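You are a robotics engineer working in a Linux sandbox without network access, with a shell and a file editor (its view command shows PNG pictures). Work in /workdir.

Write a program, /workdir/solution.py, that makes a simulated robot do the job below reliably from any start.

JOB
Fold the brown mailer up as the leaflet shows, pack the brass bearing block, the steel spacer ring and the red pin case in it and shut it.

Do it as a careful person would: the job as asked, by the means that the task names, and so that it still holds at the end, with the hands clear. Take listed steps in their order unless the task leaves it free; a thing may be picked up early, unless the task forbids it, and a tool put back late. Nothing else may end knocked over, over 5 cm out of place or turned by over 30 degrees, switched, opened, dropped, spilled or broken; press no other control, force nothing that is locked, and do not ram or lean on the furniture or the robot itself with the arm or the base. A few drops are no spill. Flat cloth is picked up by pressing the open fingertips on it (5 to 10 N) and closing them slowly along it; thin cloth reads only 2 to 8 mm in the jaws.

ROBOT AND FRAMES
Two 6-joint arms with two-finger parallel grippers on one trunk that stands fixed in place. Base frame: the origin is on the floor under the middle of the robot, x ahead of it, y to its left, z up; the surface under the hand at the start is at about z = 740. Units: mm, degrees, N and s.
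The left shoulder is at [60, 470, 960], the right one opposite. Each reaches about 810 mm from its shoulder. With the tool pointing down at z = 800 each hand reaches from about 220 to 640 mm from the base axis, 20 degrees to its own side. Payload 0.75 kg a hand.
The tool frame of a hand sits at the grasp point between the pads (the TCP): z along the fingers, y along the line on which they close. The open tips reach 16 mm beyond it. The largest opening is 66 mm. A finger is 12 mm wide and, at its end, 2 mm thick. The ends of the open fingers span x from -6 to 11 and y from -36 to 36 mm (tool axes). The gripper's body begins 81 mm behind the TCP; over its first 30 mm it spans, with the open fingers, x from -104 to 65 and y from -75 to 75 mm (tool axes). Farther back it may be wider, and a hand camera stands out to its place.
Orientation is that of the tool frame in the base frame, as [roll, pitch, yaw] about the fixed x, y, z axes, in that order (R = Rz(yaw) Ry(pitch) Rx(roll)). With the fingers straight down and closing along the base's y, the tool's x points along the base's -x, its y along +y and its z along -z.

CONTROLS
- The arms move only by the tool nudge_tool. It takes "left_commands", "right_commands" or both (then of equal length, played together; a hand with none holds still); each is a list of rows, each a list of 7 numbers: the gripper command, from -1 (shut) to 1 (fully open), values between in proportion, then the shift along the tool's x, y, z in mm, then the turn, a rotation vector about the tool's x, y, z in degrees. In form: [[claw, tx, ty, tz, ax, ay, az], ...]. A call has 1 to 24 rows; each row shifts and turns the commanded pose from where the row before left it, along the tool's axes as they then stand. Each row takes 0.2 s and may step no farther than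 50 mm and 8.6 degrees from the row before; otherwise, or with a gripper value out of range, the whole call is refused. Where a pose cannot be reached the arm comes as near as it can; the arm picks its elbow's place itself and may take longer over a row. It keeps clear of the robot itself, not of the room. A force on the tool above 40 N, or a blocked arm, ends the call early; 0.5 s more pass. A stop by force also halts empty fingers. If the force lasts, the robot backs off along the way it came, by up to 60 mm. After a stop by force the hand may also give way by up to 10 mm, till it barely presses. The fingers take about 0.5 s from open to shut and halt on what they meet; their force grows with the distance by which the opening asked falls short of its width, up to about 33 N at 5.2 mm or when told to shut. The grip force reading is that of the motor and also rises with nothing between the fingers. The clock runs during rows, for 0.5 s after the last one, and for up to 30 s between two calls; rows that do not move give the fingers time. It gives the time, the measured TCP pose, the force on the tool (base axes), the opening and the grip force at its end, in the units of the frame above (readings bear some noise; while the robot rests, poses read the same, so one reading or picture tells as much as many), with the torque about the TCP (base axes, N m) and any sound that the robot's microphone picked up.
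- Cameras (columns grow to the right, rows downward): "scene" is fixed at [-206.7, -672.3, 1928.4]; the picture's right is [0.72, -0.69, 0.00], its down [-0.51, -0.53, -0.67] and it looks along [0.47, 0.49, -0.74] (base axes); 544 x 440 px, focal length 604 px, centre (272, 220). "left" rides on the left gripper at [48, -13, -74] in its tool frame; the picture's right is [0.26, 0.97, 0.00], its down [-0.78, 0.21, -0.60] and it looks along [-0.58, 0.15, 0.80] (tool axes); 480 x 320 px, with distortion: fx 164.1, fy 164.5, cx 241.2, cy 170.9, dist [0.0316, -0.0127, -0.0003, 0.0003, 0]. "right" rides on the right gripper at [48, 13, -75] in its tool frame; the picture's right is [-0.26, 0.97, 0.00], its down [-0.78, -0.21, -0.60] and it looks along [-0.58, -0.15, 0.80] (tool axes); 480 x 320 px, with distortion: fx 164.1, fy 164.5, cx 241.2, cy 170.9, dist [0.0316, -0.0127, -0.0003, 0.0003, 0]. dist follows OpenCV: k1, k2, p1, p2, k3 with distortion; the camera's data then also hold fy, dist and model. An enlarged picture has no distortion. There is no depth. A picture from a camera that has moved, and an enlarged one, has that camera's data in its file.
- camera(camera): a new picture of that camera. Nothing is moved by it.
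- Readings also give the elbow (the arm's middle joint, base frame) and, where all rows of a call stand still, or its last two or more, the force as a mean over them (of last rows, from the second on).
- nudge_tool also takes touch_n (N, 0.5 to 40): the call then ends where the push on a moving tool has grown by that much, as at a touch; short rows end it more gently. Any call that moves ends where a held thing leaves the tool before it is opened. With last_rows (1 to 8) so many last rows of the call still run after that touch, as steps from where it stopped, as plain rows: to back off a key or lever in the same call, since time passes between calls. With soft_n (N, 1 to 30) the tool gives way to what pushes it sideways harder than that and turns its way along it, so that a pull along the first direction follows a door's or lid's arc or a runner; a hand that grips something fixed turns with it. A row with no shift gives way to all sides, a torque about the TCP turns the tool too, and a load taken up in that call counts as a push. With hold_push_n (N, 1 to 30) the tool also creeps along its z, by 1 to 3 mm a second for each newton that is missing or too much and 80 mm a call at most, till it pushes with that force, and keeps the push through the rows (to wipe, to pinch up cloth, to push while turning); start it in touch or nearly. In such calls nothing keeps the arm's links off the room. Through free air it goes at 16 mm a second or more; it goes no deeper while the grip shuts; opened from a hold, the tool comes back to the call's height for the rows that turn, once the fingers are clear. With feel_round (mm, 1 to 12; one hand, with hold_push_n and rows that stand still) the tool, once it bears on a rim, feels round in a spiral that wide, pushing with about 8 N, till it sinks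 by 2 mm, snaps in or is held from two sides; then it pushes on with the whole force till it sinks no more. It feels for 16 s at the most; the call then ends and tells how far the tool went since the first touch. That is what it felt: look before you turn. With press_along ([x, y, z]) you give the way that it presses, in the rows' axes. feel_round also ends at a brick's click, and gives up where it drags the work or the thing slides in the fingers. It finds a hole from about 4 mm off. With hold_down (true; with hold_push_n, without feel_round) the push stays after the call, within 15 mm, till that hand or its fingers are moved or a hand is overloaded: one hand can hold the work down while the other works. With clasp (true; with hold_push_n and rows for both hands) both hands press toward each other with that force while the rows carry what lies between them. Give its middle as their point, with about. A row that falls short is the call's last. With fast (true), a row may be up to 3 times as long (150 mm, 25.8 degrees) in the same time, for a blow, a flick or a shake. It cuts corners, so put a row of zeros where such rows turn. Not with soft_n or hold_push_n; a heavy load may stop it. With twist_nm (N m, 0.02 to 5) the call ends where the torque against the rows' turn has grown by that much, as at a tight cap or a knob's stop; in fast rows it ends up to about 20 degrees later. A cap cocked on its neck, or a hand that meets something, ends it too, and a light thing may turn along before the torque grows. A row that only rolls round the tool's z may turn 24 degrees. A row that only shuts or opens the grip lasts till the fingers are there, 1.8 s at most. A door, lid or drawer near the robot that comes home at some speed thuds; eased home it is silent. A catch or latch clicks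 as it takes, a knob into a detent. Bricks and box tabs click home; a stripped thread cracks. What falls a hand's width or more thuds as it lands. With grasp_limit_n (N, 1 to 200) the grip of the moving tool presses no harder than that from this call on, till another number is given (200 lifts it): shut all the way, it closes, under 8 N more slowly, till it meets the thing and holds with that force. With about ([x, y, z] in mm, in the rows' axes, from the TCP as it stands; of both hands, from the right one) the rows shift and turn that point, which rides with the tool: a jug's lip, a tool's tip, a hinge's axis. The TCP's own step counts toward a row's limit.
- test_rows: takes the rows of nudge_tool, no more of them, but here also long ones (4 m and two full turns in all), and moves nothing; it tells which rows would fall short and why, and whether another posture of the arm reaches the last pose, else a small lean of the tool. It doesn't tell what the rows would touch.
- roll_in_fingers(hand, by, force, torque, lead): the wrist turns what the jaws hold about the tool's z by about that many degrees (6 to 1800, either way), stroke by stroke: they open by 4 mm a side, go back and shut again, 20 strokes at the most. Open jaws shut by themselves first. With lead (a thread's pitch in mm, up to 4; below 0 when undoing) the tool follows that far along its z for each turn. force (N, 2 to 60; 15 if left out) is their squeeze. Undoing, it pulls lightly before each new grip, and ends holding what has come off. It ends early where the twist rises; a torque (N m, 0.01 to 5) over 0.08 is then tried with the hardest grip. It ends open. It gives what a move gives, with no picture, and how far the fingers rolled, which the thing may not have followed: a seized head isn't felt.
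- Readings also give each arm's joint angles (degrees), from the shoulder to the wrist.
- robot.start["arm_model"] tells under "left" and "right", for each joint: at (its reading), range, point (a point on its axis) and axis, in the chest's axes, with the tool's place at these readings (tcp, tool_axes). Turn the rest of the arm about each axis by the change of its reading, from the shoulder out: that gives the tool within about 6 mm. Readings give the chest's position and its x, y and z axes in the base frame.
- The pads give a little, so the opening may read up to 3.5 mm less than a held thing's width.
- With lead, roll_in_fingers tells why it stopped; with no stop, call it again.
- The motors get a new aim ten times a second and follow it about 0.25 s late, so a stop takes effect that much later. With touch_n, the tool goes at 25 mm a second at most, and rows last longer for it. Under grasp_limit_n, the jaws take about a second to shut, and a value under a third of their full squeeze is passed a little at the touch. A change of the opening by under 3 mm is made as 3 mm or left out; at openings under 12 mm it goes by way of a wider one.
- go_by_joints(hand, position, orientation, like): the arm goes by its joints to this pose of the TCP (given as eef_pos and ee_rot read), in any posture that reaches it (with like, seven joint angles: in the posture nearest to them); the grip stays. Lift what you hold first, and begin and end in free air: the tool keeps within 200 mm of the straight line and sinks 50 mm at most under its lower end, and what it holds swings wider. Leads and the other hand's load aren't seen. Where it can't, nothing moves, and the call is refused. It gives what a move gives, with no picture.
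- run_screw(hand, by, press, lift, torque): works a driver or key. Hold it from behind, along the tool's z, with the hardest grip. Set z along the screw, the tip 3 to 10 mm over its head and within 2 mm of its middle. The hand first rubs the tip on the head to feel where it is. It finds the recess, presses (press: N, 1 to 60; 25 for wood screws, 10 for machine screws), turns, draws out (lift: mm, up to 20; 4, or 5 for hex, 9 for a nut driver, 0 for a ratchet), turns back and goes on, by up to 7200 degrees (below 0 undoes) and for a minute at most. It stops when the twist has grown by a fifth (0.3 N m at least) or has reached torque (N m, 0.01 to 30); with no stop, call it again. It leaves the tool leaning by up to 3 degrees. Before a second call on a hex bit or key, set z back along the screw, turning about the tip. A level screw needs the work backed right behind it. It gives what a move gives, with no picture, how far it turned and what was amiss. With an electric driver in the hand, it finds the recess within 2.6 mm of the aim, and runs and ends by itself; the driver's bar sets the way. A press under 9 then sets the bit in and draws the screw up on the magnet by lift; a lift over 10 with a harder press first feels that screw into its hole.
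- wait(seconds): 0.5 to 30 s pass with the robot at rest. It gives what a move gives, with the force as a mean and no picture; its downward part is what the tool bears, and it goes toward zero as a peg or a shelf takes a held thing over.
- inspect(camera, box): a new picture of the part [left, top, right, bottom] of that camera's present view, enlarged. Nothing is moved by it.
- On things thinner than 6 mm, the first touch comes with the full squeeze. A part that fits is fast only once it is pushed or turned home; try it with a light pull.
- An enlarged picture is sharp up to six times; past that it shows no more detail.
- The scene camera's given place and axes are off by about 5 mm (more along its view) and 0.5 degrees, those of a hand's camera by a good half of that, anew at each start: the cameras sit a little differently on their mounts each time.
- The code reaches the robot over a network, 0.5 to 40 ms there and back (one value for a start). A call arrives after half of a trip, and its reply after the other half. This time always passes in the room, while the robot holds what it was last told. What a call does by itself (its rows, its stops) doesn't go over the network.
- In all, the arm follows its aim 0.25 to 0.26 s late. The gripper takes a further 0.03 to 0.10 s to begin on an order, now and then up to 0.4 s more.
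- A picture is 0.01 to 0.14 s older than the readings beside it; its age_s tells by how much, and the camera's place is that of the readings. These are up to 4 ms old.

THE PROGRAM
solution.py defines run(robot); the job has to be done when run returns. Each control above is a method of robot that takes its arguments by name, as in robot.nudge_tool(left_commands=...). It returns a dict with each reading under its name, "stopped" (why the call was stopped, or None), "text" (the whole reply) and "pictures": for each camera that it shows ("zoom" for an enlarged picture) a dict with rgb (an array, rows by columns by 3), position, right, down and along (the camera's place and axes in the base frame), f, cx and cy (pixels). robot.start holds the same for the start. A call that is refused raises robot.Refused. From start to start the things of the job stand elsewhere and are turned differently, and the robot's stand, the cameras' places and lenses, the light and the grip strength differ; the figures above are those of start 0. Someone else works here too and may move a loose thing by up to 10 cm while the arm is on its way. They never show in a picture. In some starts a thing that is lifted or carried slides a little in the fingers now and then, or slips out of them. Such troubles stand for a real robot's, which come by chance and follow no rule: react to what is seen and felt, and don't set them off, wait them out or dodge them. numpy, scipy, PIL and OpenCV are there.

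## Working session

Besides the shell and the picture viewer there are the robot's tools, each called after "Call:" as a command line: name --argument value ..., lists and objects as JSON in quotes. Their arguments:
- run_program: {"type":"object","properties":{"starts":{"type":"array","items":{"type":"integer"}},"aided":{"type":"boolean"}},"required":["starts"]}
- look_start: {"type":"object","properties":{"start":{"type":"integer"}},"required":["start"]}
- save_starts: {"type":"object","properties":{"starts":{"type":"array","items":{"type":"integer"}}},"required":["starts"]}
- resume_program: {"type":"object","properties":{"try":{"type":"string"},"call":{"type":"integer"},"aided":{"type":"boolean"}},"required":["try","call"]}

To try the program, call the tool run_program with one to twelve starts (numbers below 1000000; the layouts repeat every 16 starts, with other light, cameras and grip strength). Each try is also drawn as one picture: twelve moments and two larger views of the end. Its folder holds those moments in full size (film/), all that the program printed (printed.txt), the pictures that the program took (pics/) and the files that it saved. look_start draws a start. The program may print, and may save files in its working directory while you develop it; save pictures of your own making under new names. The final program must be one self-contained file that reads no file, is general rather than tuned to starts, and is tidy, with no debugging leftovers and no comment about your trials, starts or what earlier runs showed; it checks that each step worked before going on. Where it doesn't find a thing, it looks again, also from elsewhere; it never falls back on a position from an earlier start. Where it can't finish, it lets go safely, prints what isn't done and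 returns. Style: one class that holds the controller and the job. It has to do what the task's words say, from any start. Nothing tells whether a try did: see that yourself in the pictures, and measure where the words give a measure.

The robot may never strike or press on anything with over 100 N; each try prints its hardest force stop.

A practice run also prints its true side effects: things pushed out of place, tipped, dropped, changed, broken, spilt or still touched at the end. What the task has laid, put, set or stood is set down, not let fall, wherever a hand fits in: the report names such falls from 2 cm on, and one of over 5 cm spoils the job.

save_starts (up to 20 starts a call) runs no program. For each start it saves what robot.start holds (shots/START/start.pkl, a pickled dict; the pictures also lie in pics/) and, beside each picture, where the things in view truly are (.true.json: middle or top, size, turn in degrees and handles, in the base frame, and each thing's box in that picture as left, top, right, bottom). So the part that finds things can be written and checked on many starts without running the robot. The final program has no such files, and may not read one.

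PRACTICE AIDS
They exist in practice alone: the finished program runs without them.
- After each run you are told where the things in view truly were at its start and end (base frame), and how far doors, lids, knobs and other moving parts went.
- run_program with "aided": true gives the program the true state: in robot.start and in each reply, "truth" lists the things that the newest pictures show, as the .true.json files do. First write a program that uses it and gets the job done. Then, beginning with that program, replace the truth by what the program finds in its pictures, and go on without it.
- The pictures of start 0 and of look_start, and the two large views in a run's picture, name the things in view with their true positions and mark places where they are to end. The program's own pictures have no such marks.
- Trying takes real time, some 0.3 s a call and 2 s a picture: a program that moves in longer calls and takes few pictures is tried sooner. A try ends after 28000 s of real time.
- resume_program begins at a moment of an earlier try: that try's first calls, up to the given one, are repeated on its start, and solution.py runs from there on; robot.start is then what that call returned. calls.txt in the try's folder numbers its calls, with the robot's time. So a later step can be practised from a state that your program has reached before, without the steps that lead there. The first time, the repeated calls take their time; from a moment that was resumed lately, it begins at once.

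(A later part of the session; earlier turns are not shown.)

```bash
cd /workdir; ls; wc -l src/*.py dev/*.py
```

```text
an1.py
an2.pkl
an2.py
an3.py
an4.py
an5.py
an6.py
an7.py
an8.py
build.py
clr.py
cmd92.py
dev
geo.py
ik.py
kin.py
last.sh
pics
rect.py
rs.py
rs2.py
runs
sheet.py
shots
sim.py
solution.py
src
st
start0
t.py
t1.py
t_cal.py
  157 src/a_head.py
  172 src/b_arm.py
  229 src/c_see.py
  288 src/d_job.py
   82 src/wrap.py
  121 dev/base.py
   19 dev/e1.py
   12 dev/e2.py
    7 dev/x1.py
    2 dev/x2.py
   20 dev/x3.py
   15 dev/x4.py
    3 dev/x5.py
 1127 total
```

```bash
cd /workdir; cat src/a_head.py src/b_arm.py
```

```text
"""Fold a roll-end mailer, pack three parts in it and shut it, with two soft arms."""
import cv2
import numpy as np
from scipy.ndimage import map_coordinates
from scipy.optimize import least_squares
from scipy.spatial.transform import Rotation

TABLE = 740.0
CARD = 2.9
HANDS = ("left", "right")
SIDE = {"left": 1, "right": -1}
OTHER = {"left": "right", "right": "left"}
X, Y, Z = np.eye(3)

# Arm. Poses are those of the middle of the shut fingertips, which lies at TIP in the tool frame.
TIP = np.array([2.5, 0.0, 16.0])
JOINTS = [0, 1, 3, 4, 5, 6]
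STIFFNESS = np.array([60, 200, 220, 30, 50, 10])  # N m per radian
SAG = np.array([0, 0.16, 0.21, 0.58, 0.41, 0.3]) / 100  # degrees per mm of the hand's lever
ELBOW_SAG = 0.19 / 100
FRICTION = np.array([0.29, 0.37, 0.25, 0.25, 0.2, 0.38])  # degrees
LOAD_FRICTION = np.array([0, 0.37, 0.51, 0.17, 0, 0])  # share of the sag
# Outline (x, |y|) of the open fingertips for the finger far from and near to the hand's camera.
FINGER_ENDS = ([(-9.0, 37.7), (-2.7, 33.3), (7.6, 33.3), (5.7, 41.5)],
               [(-9.0, 35.5), (-2.5, 33.2), (7.8, 33.7), (5.0, 41.5)])


def make_panels():
    """The blank in the mailer's frame (x to the lid, y to the left): parent, hinge point, axis, outline."""
    def strip(x0, x1, y0, y1):
        return [(x0, y0), (x1, y0), (x1, y1), (x0, y1)]

    ear = [(69.5, 105), (69.5, 164), (73, 167.3), (122, 167.3), (135, 142), (137, 105)]
    wing = [(142, 97.3), (144, 112), (152, 127), (168, 144), (196, 161), (240, 161), (262, 97.3)]
    tuck = [(268.8, 92.5), (318, 92.5), (331, 87), (336, 74)]
    panels = {"floor": (None, None, None, strip(-66.5, 66.5, -108.3, 108.3)),
              "front": ("floor", -66.5 * X, Y, strip(-139.8, -66.5, -105.5, 105.5)),
              "back": ("floor", 66.5 * X, -Y, strip(66.5, 139.8, -105.5, 105.5)),
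              "lid": ("back", 139.8 * X, -Y, strip(139.8, 268.8, -97.5, 97.5)),
              "tuck": ("lid", 268.8 * X, -Y, tuck + [(x, -y) for x, y in tuck[::-1]])}
    for hand, s in SIDE.items():
        for name, parent, hinge, outline in (
                ("front ear", "front", 104.8, [(-x, y) for x, y in ear]),
                ("back ear", "back", 104.8, ear),
                ("wing", "lid", 97.3, wing),
                ("outer", "floor", 108.3, strip(-68, 68, 108.3, 181.3)),
                ("top", hand + " outer", 181.3, strip(-64, 64, 181.3, 188.1)),
                ("inner", hand + " top", 188.1, [(-64, 188.1), (64, 188.1), (61, 260), (-61, 260)])):
            panels[f"{hand} {name}"] = (parent, s * hinge * Y, s * X, [(x, s * y) for x, y in outline])
    return panels


PANELS = make_panels()
HINGES = list(PANELS)[1:]


def sin(degrees):
    return np.sin(np.radians(degrees))


def cos(degrees):
    return np.cos(np.radians(degrees))


def unit(v):
    return np.asarray(v, float) / np.linalg.norm(v, axis=-1, keepdims=True)


def way(azimuth, elevation, side=1):
    """A direction, with the azimuth counted from x toward one side."""
    return np.array([cos(elevation) * cos(azimuth), side * cos(elevation) * sin(azimuth), sin(elevation)])


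def frame(rotation=np.eye(3), origin=(0, 0, 0)):
    pose = np.eye(4)
    pose[:3, :3], pose[:3, 3] = rotation, origin
    return pose


def rotation(vector):
    """Matrix of a rotation vector in degrees."""
    return cv2.Rodrigues(np.radians(np.asarray(vector, float)))[0]


def rotation_vector(matrix):
    return Rotation.from_matrix(matrix[:3, :3]).as_rotvec(degrees=True)


def turn(axis, degrees, point=np.zeros(3)):
    """The motion that turns about an axis through a point."""
    matrix = rotation(np.multiply(axis, degrees))
    return frame(matrix, point - matrix @ point)


def nudge(six):
    return frame(rotation(six[3:]), six[:3])


def carry(pose, points):
    return np.asarray(points, float) @ pose[:3, :3].T + pose[:3, 3]


def blend(a, b, share):
    return frame(a[:3, :3] @ rotation(share * rotation_vector(a[:3, :3].T @ b[:3, :3])),
                 a[:3, 3] + share * (b[:3, 3] - a[:3, 3]))


def folded(panel, *angles):
    """The motion that a panel of the flat blank undergoes when the hinges up to it are bent by these angles."""
    if not angles:
        return np.eye(4)
    parent, point, axis, _ = PANELS[panel]
    return folded(parent, *angles[:-1]) @ turn(axis, angles[-1], point + CARD / 2 * Z)


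def along_outline(corners, spacing, closed=True):
    """Points spread along a polygon in the plane z = 0, and its direction at each."""
    corners = np.c_[np.array(corners, float), np.zeros(len(corners))]
    points, ways = [], []
    for a, b in list(zip(corners, np.roll(corners, -1, 0)))[:None if closed else -1]:
        count = max(1, round(np.linalg.norm(b - a) / spacing))
        points += [a + (b - a) * k / count for k in range(count)]
        ways += [unit(b - a)] * count
    return np.array(points), np.array(ways)


class Trouble(Exception):
    """A step did not work."""


class Packer:
    def __init__(self, robot):
        self.robot = robot
        self.now = robot.start
        chest = frame(np.array(self.now["chest axes"]).T, self.now["chest position"])
        self.arm = {}
        for hand in HANDS:
            model = self.now["arm_model"][hand]
            tool = frame(Rotation.from_matrix(np.array(model["tool_axes"]).T).as_matrix(), model["tcp"])
            self.arm[hand] = {"zero": np.array(model["at"])[JOINTS], "range": np.array(model["range"])[JOINTS],
                              "points": carry(chest, np.array(model["point"])[JOINTS]), "tool": chest @ tool,
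                              "axes": unit(np.array(model["axis"])[JOINTS]) @ chest[:3, :3].T}
        self.offset = {hand: np.zeros(6) for hand in HANDS}  # true less read joint angles
        self.tip = {hand: TIP.copy() for hand in HANDS}
        self.mount = {camera: np.zeros(6) for camera in HANDS + ("scene",)}  # errors of the cameras' places
        self.overview = robot.start["pictures"]["scene"]
        self.cast = {}  # the table's hue in each camera
        self.grip = {hand: self.now[hand + "_grip_width"] for hand in HANDS}
        self.goal, self.aim, self.sent, self.play, self.trim, self.push, self.strain = ({} for _ in range(7))
        for hand in HANDS:
            self.accept(hand)
        self.shape = dict.fromkeys(["x", "y", "yaw"] + HINGES, 0.0)
        rims = [along_outline(panel[3], 6) for panel in PANELS.values()]
        self.rim = np.vstack([points for points, _ in rims])
        self.rim_way = np.vstack([ways for _, ways in rims])
        self.rim_panel = np.concatenate([np.full(len(points), k) for k, (points, _) in enumerate(rims)])

    # ------------------------------------------------------------------ arms

    def chain(self, hand, angles):
        """The tool's frame and the joints' axes and points at these joint angles."""
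        arm, pose, axes, points = self.arm[hand], np.eye(4), [], []
        for axis, point, angle in zip(arm["axes"], arm["points"], angles - arm["zero"]):
            axes.append(pose[:3, :3] @ axis)
            points.append(carry(pose, point))
            pose = pose @ turn(axis, angle, point)
        return pose @ arm["tool"], np.array(axes), np.array(points)

    def solve(self, hand, pose, angles):
        """True joint angles near the given ones that put the fingertips at a pose, and the miss in mm."""
        for _ in range(40):
            tool, axes, points = self.chain(hand, angles)
            tip = carry(tool, self.tip[hand])
            miss = np.r_[pose[:3, 3] - tip, 3 * rotation_vector(pose[:3, :3] @ tool[:3, :3].T)]
            if np.linalg.norm(miss) < 0.05:
                break
            slopes = np.r_[np.radians(np.cross(axes, tip - points)).T, 3 * axes.T]
            step = np.linalg.solve(slopes.T @ slopes + 0.01 * np.eye(6), slopes.T @ miss)
            angles = np.clip(angles + step * min(1, 15 / np.abs(step).max()), *self.arm[hand]["range"].T)
        return angles, np.linalg.norm(miss)

    def read_angles(self, hand):
        return np.array(self.now[hand + "_joint angles"])[JOINTS]

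    def where(self, hand):
        """The fingertips' measured pose."""
        return self.chain(hand, self.read_angles(hand) + self.offset[hand])[0] @ frame(origin=self.tip[hand])

    def accept(self, hand):
        """Take the pose where the hand has come to rest as its command."""
        self.goal[hand] = self.read_angles(hand) + self.offset[hand]
        self.aim[hand] = self.where(hand)
        self.sent[hand] = self.chain(hand, self.read_angles(hand))[0]
        self.play[hand], self.trim[hand], self.strain[hand] = np.zeros((3, 6))
        self.push[hand] = np.zeros(3)

    def command(self, hand, angles, push=np.zeros(3)):
        """Joint angles to ask for, so that the soft arm reaches these and exerts a force there."""
        tool, axes, points = self.chain(hand, angles)
        strain = np.degrees(np.cross(axes, carry(tool, self.tip[hand]) - points) @ push / 1000 / STIFFNESS)
        step = angles + strain - self.goal[hand] - self.strain[hand]
        self.goal[hand], self.strain[hand], self.push[hand] = angles, strain, push
        self.play[hand] = np.clip(self.play[hand] + step / 0.25, -1, 1)
        self.trim[hand] *= np.exp(-np.abs(step) / 12)
        sag = SAG * (axes * np.cross(Z, carry(tool, -110 * Z) - points)).sum(1)
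        sag[1] += ELBOW_SAG * axes[1] @ np.cross(Z, points[2] - points[1])
        drag = (FRICTION + LOAD_FRICTION * np.abs(sag)) * self.play[hand]
        return angles + strain - self.offset[hand] - sag + drag + self.trim[hand]

    def call(self, control, **arguments):
        reply = getattr(self.robot, control)(**arguments)
        if "left_eef_pos" in reply:
            self.now = reply
        return reply

    def posture(self, hand, pose):
        """The joint angles with the least twisted wrist that give a pose."""
        heading = np.degrees(np.arctan2(abs(pose[1, 3] - self.arm[hand]["points"][0, 1]), pose[0, 3]))
        found = [self.solve(hand, pose, np.array([heading, 20, 100, twist, 55, roll]))
                 for twist in (0, 70) for roll in (-110, 0, 110)]
        found = [angles for angles, miss in found if miss < 1]
        if not found:
            raise Trouble(f"the {hand} arm does not reach {pose[:3, 3].round()}")
        return min(found, key=lambda q: abs(q[3]) + 0.3 * abs(q[5]) + 500 * (q[4] < 0))

    def travel(self, poses, grips=None, **options):
        """Go straight through free air, turning the hands the way round that their joints allow."""
        paths = {}
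        for hand, pose in poses.items():
            start, end = self.goal[hand], self.posture(hand, pose)
            paths[hand] = [frame(self.chain(hand, start + share * (end - start))[0][:3, :3], blend(self.aim[hand], pose, share)[:3, 3])
                           for share in (1 / 3, 2 / 3)] + [pose]
        self.move(paths, grips, mm=42, degrees=7.8, **options)

    def swing(self, hand, pose):
        """Go through free air by the joints."""
        angles = self.posture(hand, pose)
        asked = self.command(hand, angles)
        self.aim[hand], self.sent[hand] = pose, self.chain(hand, asked)[0]
        reply = self.call("go_by_joints", hand=hand, position=self.sent[hand][:3, 3].tolist(),
                          orientation=Rotation.from_matrix(self.sent[hand][:3, :3]).as_euler("xyz", True).tolist(),
                          like=np.insert(asked, 2, 0).tolist())
        if reply["stopped"]:
            self.accept(hand)
            raise Trouble(f"the {hand} arm was stopped: {reply['stopped']}")

    def move(self, paths, grips=None, pushes=None, mm=32, degrees=6.5, rest=0, **options):
        """Lead the fingertips straight through poses, given by hand, at so many mm and degrees a row.

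        grips gives the opening in mm (one, or one for each pose), pushes the force at each pose
        (mailer's axes, else none), and rest a number of still rows at the end.
        """
        grips = grips or {}
        self.grip.update({hand: grip for hand, grip in grips.items() if np.isscalar(grip)})
        paths = {hand: np.reshape(path, (-1, 4, 4)) for hand, path in ({hand: self.aim[hand] for hand in grips} | paths).items()}
        legs = max(map(len, paths.values()))
        loads = {hand: np.c_[np.broadcast_to((pushes or {}).get(hand, 0), (legs, 3)) @ self.box[:3, :3].T,
                             np.broadcast_to(grips.get(hand, self.grip[hand]), legs)] for hand in paths}
        steps = [{hand: (self.aim[hand], np.r_[self.push[hand], self.grip[hand]]) for hand in paths}]
        for leg in range(legs):
            ends = {hand: (*steps[-1][hand], path[min(leg, len(path) - 1)], loads[hand][leg]) for hand, path in paths.items()}
            count = 1 + int(max(max(np.linalg.norm((b - a)[:3, 3]) / mm, np.linalg.norm((g - f)[:3]) / 4,
                                    np.linalg.norm(rotation_vector(a[:3, :3].T @ b[:3, :3])) / degrees)
                                for a, f, b, g in ends.values()) - 1e-6)
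            steps += [{hand: (blend(a, b, share), f + share * (g - f)) for hand, (a, f, b, g) in ends.items()}
                      for share in np.linspace(0, 1, count + 1)[1:]]
        rows = {hand: [] for hand in paths}
        for step in steps[1:] + steps[-1:] * rest:
            targets = {}
            for hand, (self.aim[hand], (*push, self.grip[hand])) in step.items():
                angles, miss = self.solve(hand, self.aim[hand], self.goal[hand])
                self.note_miss(hand, miss)
                targets[hand] = self.chain(hand, self.command(hand, angles, np.array(push)))[0]
            shifts = [np.linalg.inv(self.sent[hand]) @ targets[hand] for hand in step]
            parts = 1 + int(max(max(np.linalg.norm(s[:3, 3]) / 49, np.linalg.norm(rotation_vector(s)) / 8.5) for s in shifts))
            for hand, target in targets.items():
                for part in range(parts, 0, -1):
                    pose = blend(self.sent[hand], target, 1 / part)
                    shift = np.linalg.inv(self.sent[hand]) @ pose
                    self.sent[hand] = pose
                    claw = float(np.clip(self.grip[hand] / 33 - 1, -1, 1))
                    rows[hand].append([claw, *shift[:3, 3].tolist(), *rotation_vector(shift).tolist()])
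        for first in range(0, len(rows[hand]), 24):
            reply = self.call("nudge_tool", **{h + "_commands": rows[h][first:first + 24] for h in rows}, **options)
            stop = reply["stopped"] or next((reply[key] for key in reply if "out of reach" in key), None)
            if stop:
                for hand in rows:
                    self.accept(hand)
                raise Trouble(f"a move was stopped: {stop}")

    def note_miss(self, hand, miss):
        pass

    def settle(self, *hands, within=1.0):
        """In free air, work off what the hands still lag behind their aims."""
        for _ in range(3):
            late = [h for h in hands if np.linalg.norm((self.where(h) - self.aim[h])[:3, 3]) > within]
            if not late:
                return
            for hand in late:
                lag = self.goal[hand] - self.offset[hand] - self.read_angles(hand)
                lag[np.abs(lag) < 0.07] = 0
                self.trim[hand] += np.where(lag * self.play[hand] > 0, np.clip(lag, -1.5, 1.5), 0.4 * lag)
                self.play[hand] = np.where(lag != 0, np.sign(lag), self.play[hand])
            self.move({hand: self.aim[hand] for hand in late})

    def shifted(self, hand, way):
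        """The hand's aim, shifted along the mailer's axes."""
        return frame(origin=self.box[:3, :3] @ np.asarray(way, float)) @ self.aim[hand]

    def pose(self, hand, point, azimuth, elevation, roll, within=None):
        """A fingertip pose in the mailer's frame (or within another), with y counted toward the hand's own side.

        Azimuth and elevation point from the fingertips to the wrist. At roll 0 the hand's camera is
        underneath, at 90 it is on the side toward which the azimuth grows.
        """
        s = SIDE[hand]
        z = -way(azimuth, elevation, s)
        x = cos(roll) * way(azimuth, elevation - 90, s) + sin(roll) * way(azimuth + 90, 0, s)
        return (self.box if within is None else within) @ frame(np.c_[x, np.cross(z, x), z], np.multiply(point, (1, s, 1)))

    @property
    def box(self):
        return self.base_of(self.shape)

    @staticmethod
    def base_of(shape):
        return frame(rotation(shape["yaw"] * Z), (shape["x"], shape["y"], TABLE))
```

```bash
cd /workdir; cat src/d_job.py
```

```text
    # ------------------------------------------------------- basic handlings

    def standby(self, hand):
        """The pose, beside and above the mailer, from which a hand's camera looks at it."""
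        centre = frame(origin=(np.clip(self.shape["x"], 310, 430), self.shape["y"], TABLE))
        return self.pose(hand, (20, 280, 200), 90, 60, 0, centre)

    def reach(self, poses, grip):
        """Go to poses by way of the standby places, where the hands have room to turn."""
        places = {hand: self.standby(hand)[:3, 3] for hand in poses}
        self.move({hand: frame(self.aim[hand][:3, :3], place) for hand, place in places.items()}, mm=42)
        self.travel({hand: frame(poses[hand][:3, :3], place) for hand, place in places.items()}, dict.fromkeys(poses, grip))
        self.move(poses, mm=42)

    def retire(self, *hands):
        self.reach({hand: self.standby(hand) for hand in hands}, 66)

    def look(self, **spreads):
        """Stand back and measure the mailer's place and the named hinges."""
        self.retire(*HANDS)
        return self.glance(*HANDS, **spreads)

    def glance(self, *hands, **spreads):
        """Measure the mailer from where the hands are."""
        return self.fit_mailer([self.view("scene", carry(self.box, (60, 0, 30)))] + [self.view(hand) for hand in hands], **spreads)

    def survey(self):
        """Find the flat blank, and use it to gauge the arms and the cameras."""
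        for hand in HANDS:
            self.swing(hand, self.pose(hand, (320, 480, 1020), 90, 90, 90, np.eye(4)))
        found = self.search_blank(self.view("scene"))
        if not found:
            raise Trouble("the blank is not to be seen")
        self.shape.update(found)
        views = [self.view("scene", carry(self.box, (80, 0, 0)), 310)]
        self.fit_mailer(views)
        centre = frame(origin=(max(self.shape["x"], 290), self.shape["y"], TABLE))
        for stance in (((70, 210, 170), 90, 81, 90), ((160, 150, 120), 60, 39, 110), ((30, 210, 110), 90, 39, 90),
                       ((90, 170, 130), 90, 57, 0), ((70, 150, 140), 153, 64, -106)):
            self.move({hand: self.pose(hand, *stance, centre) for hand in HANDS}, rest=1)
            views += [self.view(hand) for hand in HANDS]
        self.calibrate(views)

    def resting(self, hand, pose, height):
        """A pose shifted up or down till the fingertips' lowest corner is at a height over the table."""
        half = self.grip[hand] / 2 + 1.5
        lowest = carry(pose, [(x, y, 0) for x in (-5, 5) for y in (-half, half)])[:, 2].min()
        return frame(origin=(TABLE + height - lowest) * Z) @ pose

    def lower_tip(self, hand, *stance):
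        """The pose with the lower of the open fingers' tips at a point."""
        pose = self.pose(hand, *stance)
        return pose @ frame(origin=34 * np.sign(pose[2, 1]) * Y)

    def hold(self, hand, x, y, elevation, roll, press=12, above=70):
        """Press the mailer down with the shut fingertips, from the hand's own side."""
        self.grip[hand] = 0
        pose = self.pose(hand, (x, y, 0), 90, elevation, roll)
        self.reach({hand: self.resting(hand, pose, CARD + above)}, 0)
        self.move({hand: self.resting(hand, pose, CARD + 8)})
        self.move({hand: self.resting(hand, pose, CARD - 0.5)}, mm=5)
        for _ in range(4):
            spot = frame(origin=(self.where(hand) - self.aim[hand])[2, 3] * Z) @ self.aim[hand]
            self.move({hand: spot}, pushes={hand: -press * Z})
            if (spot - self.where(hand))[2, 3] < 0.15 * press:
                break

    def pry(self, hand, hinge, azimuth, radius, angle, force, roll, above=60):
        """Break the crease of a flap that lies flat: press a pad on its edge and lift it by friction."""
        def at(reach, angle, height=0):
            return self.lower_tip(hand, hinge + reach * way(azimuth, angle) + height * Z, azimuth, 78, roll)

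        def inward(angle):
            return -way(azimuth, angle, SIDE[hand])

        def press(path, forces, mm):
            against = [bearing - 0.7 * np.multiply(force, (1, 1, 0)) for force in forces]
            self.move({hand: path, holder: self.aim[holder]}, pushes={hand: forces, holder: against}, mm=mm)

        holder = OTHER[hand]
        bearing = self.push[holder][2] * Z
        self.reach({hand: at(radius + 16, 0, above)}, 66)
        self.move({hand: at(radius + 13, 0, 7)})
        self.settle(hand, within=2)
        press([at(radius + 13, 0, -1), at(radius - 2, 0, -1), at(radius - 2, 0)],
              [-3 * Z, -2 * Z + 4 * inward(0), -Z + force * inward(0)], 3.5)
        self.show('edge', *HANDS)
        angles = np.linspace(0, angle, 6)[1:]
        press([at(radius - 2, a) for a in angles], [1.5 * Z + force * inward(a) for a in angles], 4)
        self.show('pried', *HANDS)
        press([at(radius, angle), at(radius + 20, angle - 4)], np.zeros((2, 3)), 32)

    def let_go(self, *hands, height=60):
        self.move({hand: [self.aim[hand], self.shifted(hand, height * Z)] for hand in hands})

    def withdraw(self, hand, distance):
        """Ease off, and draw a hand back along its fingers."""
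        self.move({hand: [self.aim[hand], self.shifted(hand, 6 * Z), self.shifted(hand, 6 * Z) @ frame(origin=-distance * Z)]})

    def slide(self, x, y, yaw):
        """Slide the flat blank to a place, caged by shut fingertips in the notches between back ears and wings."""
        def poses(along, across, height):
            return {hand: self.resting(hand, self.pose(hand, (along, across, 0), 80, 73, 10), height) for hand in HANDS}

        self.grip = dict.fromkeys(HANDS, 0)
        self.travel(poses(148, 138, 60))
        self.move(poses(148, 138, 8))
        self.settle(*HANDS, within=1.5)
        self.move(poses(148, 138, -1), mm=4)
        self.move(poses(142.5, 113, -1), mm=5)
        self.show('in', *HANDS)
        start = dict(self.shape)
        for share in np.linspace(0, 1, 5)[1:]:
            self.shape.update(x=start["x"] + min(1, 2 * share) * (x - start["x"]), y=start["y"] + share * (y - start["y"]),
                              yaw=start["yaw"] + share * (yaw - start["yaw"]))
            self.move(poses(142.5, 113, -1), mm=10, degrees=3)
        self.move({hand: [poses(145, 125, 4)[hand], poses(146, 132, 60)[hand]] for hand in HANDS})

    # ------------------------------------------------------------------- job

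    def raise_back(self):
        """Lift the back wall by the left wing, take hold of the lid and bend the wall right over, so that it stays up."""
        def arc(angle):
            return self.box @ folded("back", angle)

        def under(y, z, elevation, angle=0):
            return arc(angle) @ np.linalg.inv(self.box) @ self.lower_tip("left", (218, y, z), 90, elevation, -90)

        def pinch(angle, y=80):
            return self.pose("left", (214, y, CARD / 2), 80, 0, -90, arc(angle))

        self.hold("right", 215, 5, 60, 90)
        self.pry("left", np.array([218, 97.3, 0]), 90, 63.7, 33, 7.5, 90)
        self.let_go(*HANDS, height=40)
        self.hold("right", -12, 94, 44, 90, above=30)
        self.travel({"left": under(185, 90, 50)})
        self.move({"left": under(185, 40, 38)})
        self.glance("left", **{"left wing": 8})
        self.move({"left": [under(172, 6, 38), under(155, 4.5, 38), under(124, 4.5, 38)]}, mm=8)
        self.move({"left": [under(120, -1, 34, 8), under(105, -1, 25, 16), under(90, -1, 15, 28)]}, mm=12)
        self.show('28', *HANDS)
        self.move({"left": [under(80, -1, 8, 40)] + [pinch(angle) for angle in (65, 85, 103)]})
        self.move({}, {"left": 0}, rest=5, grasp_limit_n=15)
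        self.show('pinch', *HANDS)
        self.move({"left": [pinch(90), pinch(76)]})
        self.withdraw("right", 130)
        self.shape.update(x=470, y=15, yaw=6)
        self.move({"left": pinch(76)}, mm=16)
        self.shape.update(x=470)
        self.move({"left": [pinch(angle) for angle in (85, 100, 115, 130, 147)]})
        self.show('147', 'left')
        self.call("wait", seconds=7)
        self.move({"left": [pinch(angle) for angle in (130, 115, 100, 82)]})
        self.move({}, {"left": 50}, rest=2, grasp_limit_n=200)
        self.move({"left": pinch(82, 200)})
        self.shape.update(back=80, x=460, y=5, yaw=0)

    def raise_front(self):
        """Lift the front wall by its edge and bend it right over the floor, so that it stays nearly upright."""
        def at(x, z, elevation):
            return self.lower_tip("left", (x, 30, z), 180, elevation, -90)

        def on_arc(angle, radius, elevation):
            x, _, z = carry(folded("front", angle), (-66.5 - radius, 0, -2))
            return at(x, z, elevation)

        self.hold("right", -8, 38, 65, 0, press=16, above=90)
        self.glance("left")
        self.pry("left", np.array([-66.5, 15, 0]), 180, 73.3, 36, 10, -90, above=110)
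        self.move({"left": at(-148, 30, 53)})
        self.let_go("right", height=40)
        self.hold("right", 28, 94, 44, 90, above=40)
        self.glance("left", front=8)
        if self.shape["front"] < 5:
            raise Trouble("the front wall did not come up")
        self.move({"left": [at(-146, 4.5, 52), at(-122, 4.5, 48)]}, mm=8)
        self.show('scoop', *HANDS)
        sweep = ((25, 54, 47), (50, 54, 50), (80, 54, 55), (110, 54, 58), (130, 54, 62), (150, 54, 62))
        self.move({"left": [on_arc(*step) for step in sweep]}, mm=9, pushes={"left": [1.5 * way(0, 90 - step[0]) for step in sweep]})
        self.show('148', *HANDS)
        self.call("wait", seconds=14)
        self.move({"left": [on_arc(120, 54, 60), on_arc(90, 54, 55), on_arc(62, 58, 55), on_arc(55, 130, 70)]}, mm=16)
        self.withdraw("right", 130)
        self.shape["front"] = 80

    def on_front(self, hand, angle, radius=54):
        """The pose in which a hand pinches the front wall from above, with the wall at an angle."""
        return self.pose(hand, (-66.5 - radius, 52, CARD / 2), 152, 0, 90, self.box @ folded("front", angle))

    def clamp_front(self, hand, angle=85, **place):
        """Pinch the front wall, draw the mailer to a place, and bear down on it to steady it for the other hand."""
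        self.reach({hand: self.on_front(hand, self.shape["front"], 150)}, 40)
        self.move({hand: self.on_front(hand, self.shape["front"])}, mm=20)
        self.move({}, {hand: 0}, rest=4, grasp_limit_n=20)
        self.shape.update(place)
        self.move({hand: self.on_front(hand, angle)}, mm=12, degrees=3)
        self.move({hand: self.aim[hand]}, pushes={hand: -9 * Z})
        self.shape["front"] = angle
        self.show('clamp', hand)

    def on_lid(self, hand, angle, y=80):
        """The pose in which a hand pinches the lid across its wing, with the back wall at an angle."""
        return self.pose(hand, (214, y, CARD / 2), 80, 0, -90, self.box @ folded("back", angle))

    def clamp_lid(self, hand):
        """Pinch the lid and bear down on it, to steady the mailer and its back wall."""
        self.reach({hand: self.on_lid(hand, self.shape["back"], 200)}, 50)
        self.move({hand: self.on_lid(hand, self.shape["back"])}, mm=24)
        self.move({}, {hand: 0}, rest=5, grasp_limit_n=15)
        angles = np.linspace(self.shape["back"], 91, 4)
        self.move({hand: [self.on_lid(hand, angle) for angle in angles]}, pushes={hand: [-6 * way(0, angle) for angle in angles]}, mm=10)
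        self.show('lid', hand)

    def release(self, hand, opening, *path):
        """Open a hand before it eases off, and take it away."""
        bearing = self.push[hand] @ self.box[:3, :3]
        self.move({hand: [self.aim[hand]] * 3 + list(path)}, {hand: opening}, pushes={hand: [bearing] * 2 + [0 * Z] * (1 + len(path))})

    def unclamp_lid(self, hand):
        self.release(hand, 50, self.on_lid(hand, 87, 200))

    def unclamp(self, hand):
        self.release(hand, 32, self.shifted(hand, (-12, 0, 90)))

    def fold_ear(self, hand, end):
        """Bend an ear right round into the box and keep it there, so that it stays nearly square."""
        e = {"front": -1, "back": 1}[end]

        def on_arc(angle, radius=44, rise=0):
            point = carry(folded(f"left {end} ear", self.shape[end] + 3, angle), (79 * e, 104.8 + radius, -5)) + rise * Z
            share = np.clip(angle / 143, 0, 1)
            return self.pose(hand, point, 90 - e * (18 - 30 * share), 44, 35 * share - 132)

        self.reach({hand: on_arc(-10, 120, 60)}, 0)
        self.move({hand: [on_arc(-15, 85), on_arc(-22, 48)]})
        self.move({hand: [on_arc(angle) for angle in (10, 40, 70, 100, 125, 141 - 5 * e)]}, mm=12)
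        self.show(end + ' ear', hand)
        self.call("wait", seconds=6)
        self.move({hand: [on_arc(120), on_arc(85), on_arc(55, 60), on_arc(25, 110, 50)]})
        self.shape[f"{hand} {end} ear"] = 78

    def side_pose(self, hand, y, z, elevation, finger):
        """A pose for work on a side wall, leaning away from the lid, with the outer (1) or inner (-1) fingertip at a point."""
        pose = self.pose(hand, (-20, y, z), 90, elevation, 90, self.box @ turn(Y, -20 * elevation / 90, np.array([-20, 0, z])))
        return pose @ frame(origin=finger * np.sign(pose[:3, 1] @ self.box[:3, :3] @ way(270, 90 - elevation, SIDE[hand])) * Y)

    def raise_side(self, hand):
        """Lift a side flap by its end and stand it up against the ears."""
        def on_arc(angle, radius):
            return self.side_pose(hand, *carry(folded("left outer", angle), (0, 108.3 + radius, -1))[1:], 38, 34)

        self.pry(hand, np.array([-20, 108.3, 0]), 90, 151, 36, 5, 90)
        self.move({hand: [self.side_pose(hand, 290, 70, 55, 34), self.side_pose(hand, 285, 30, 38, 34)]})
        self.glance(hand, **{hand + " outer": 8, hand + " top": 4})
        self.move({hand: [self.side_pose(hand, y, z, 38, 34) for y, z in ((272, 6), (255, 4.5), (226, 4.5))]}, mm=10)
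        self.show('scoop', hand)
        self.move({hand: [on_arc(angle, 118) for angle in (20, 40, 60, 80, 100)]}, mm=16)
        self.show('up', hand)
        self.snap(200)
        self.call("wait", seconds=3)
        self.move({hand: [on_arc(75, 118), on_arc(50, 120), on_arc(30, 130), on_arc(25, 195)]})
        self.shape[hand + " outer"] = 48

    def bend_side(self, hand):
        """Push the side flap up again and bend its inner wall level across the ears."""
        def on_inner(outer, fold, radius, elevation, off=2):
            point = carry(folded("left inner", outer, min(fold, 90), max(fold - 90, 0)), (0, 188.1 + radius, -off))
            return self.side_pose(hand, *point[1:], elevation, -34)

        outer, fold = self.shape[hand + " outer"], self.shape[hand + " top"] + self.shape[hand + " inner"]
        self.move({hand: [on_inner(outer, fold, 110, 50, 25), on_inner(outer, fold, 50, 50, 22)]}, {hand: 66})
        self.move({hand: [on_inner((outer + 92) / 2, fold, 48, 52), on_inner(92, fold + 10, 48, 60), on_inner(92, 50, 47, 75), on_inner(92, 84, 46, 88)]}, mm=14)
        self.shape.update({hand + " outer": 90, hand + " top": 35, hand + " inner": 52, hand + " front ear": 90, hand + " back ear": 90})
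        self.show('flat', hand)

    def close_side(self, hand):
        """Roll the inner wall down with one finger, while the other backs the outer wall, and squeeze it home."""
        squeeze = ((123, 74, 66), (118, 60, 60), (113, 46, 48), (112, 35, 35), (112, 30, 23))
        for y, z, opening in squeeze:
            self.move({hand: self.side_pose(hand, y, z, 90, opening / 2)}, {hand: [opening]}, mm=5)
            self.peek('scene'); self.show(f'{opening}', hand)
        self.snap(150)
        self.move({hand: self.side_pose(hand, 105, 29, 90, 0)}, {hand: 0}, rest=5, grasp_limit_n=200)
        self.show('shut', hand)
        self.move({hand: self.where(hand)}, pushes={hand: -10 * Z})
        self.show('down', hand)
        self.shape.update({f"{hand} {name}": 90 for name in ("outer", "top", "inner", "front ear", "back ear")}, front=86, back=86)
```

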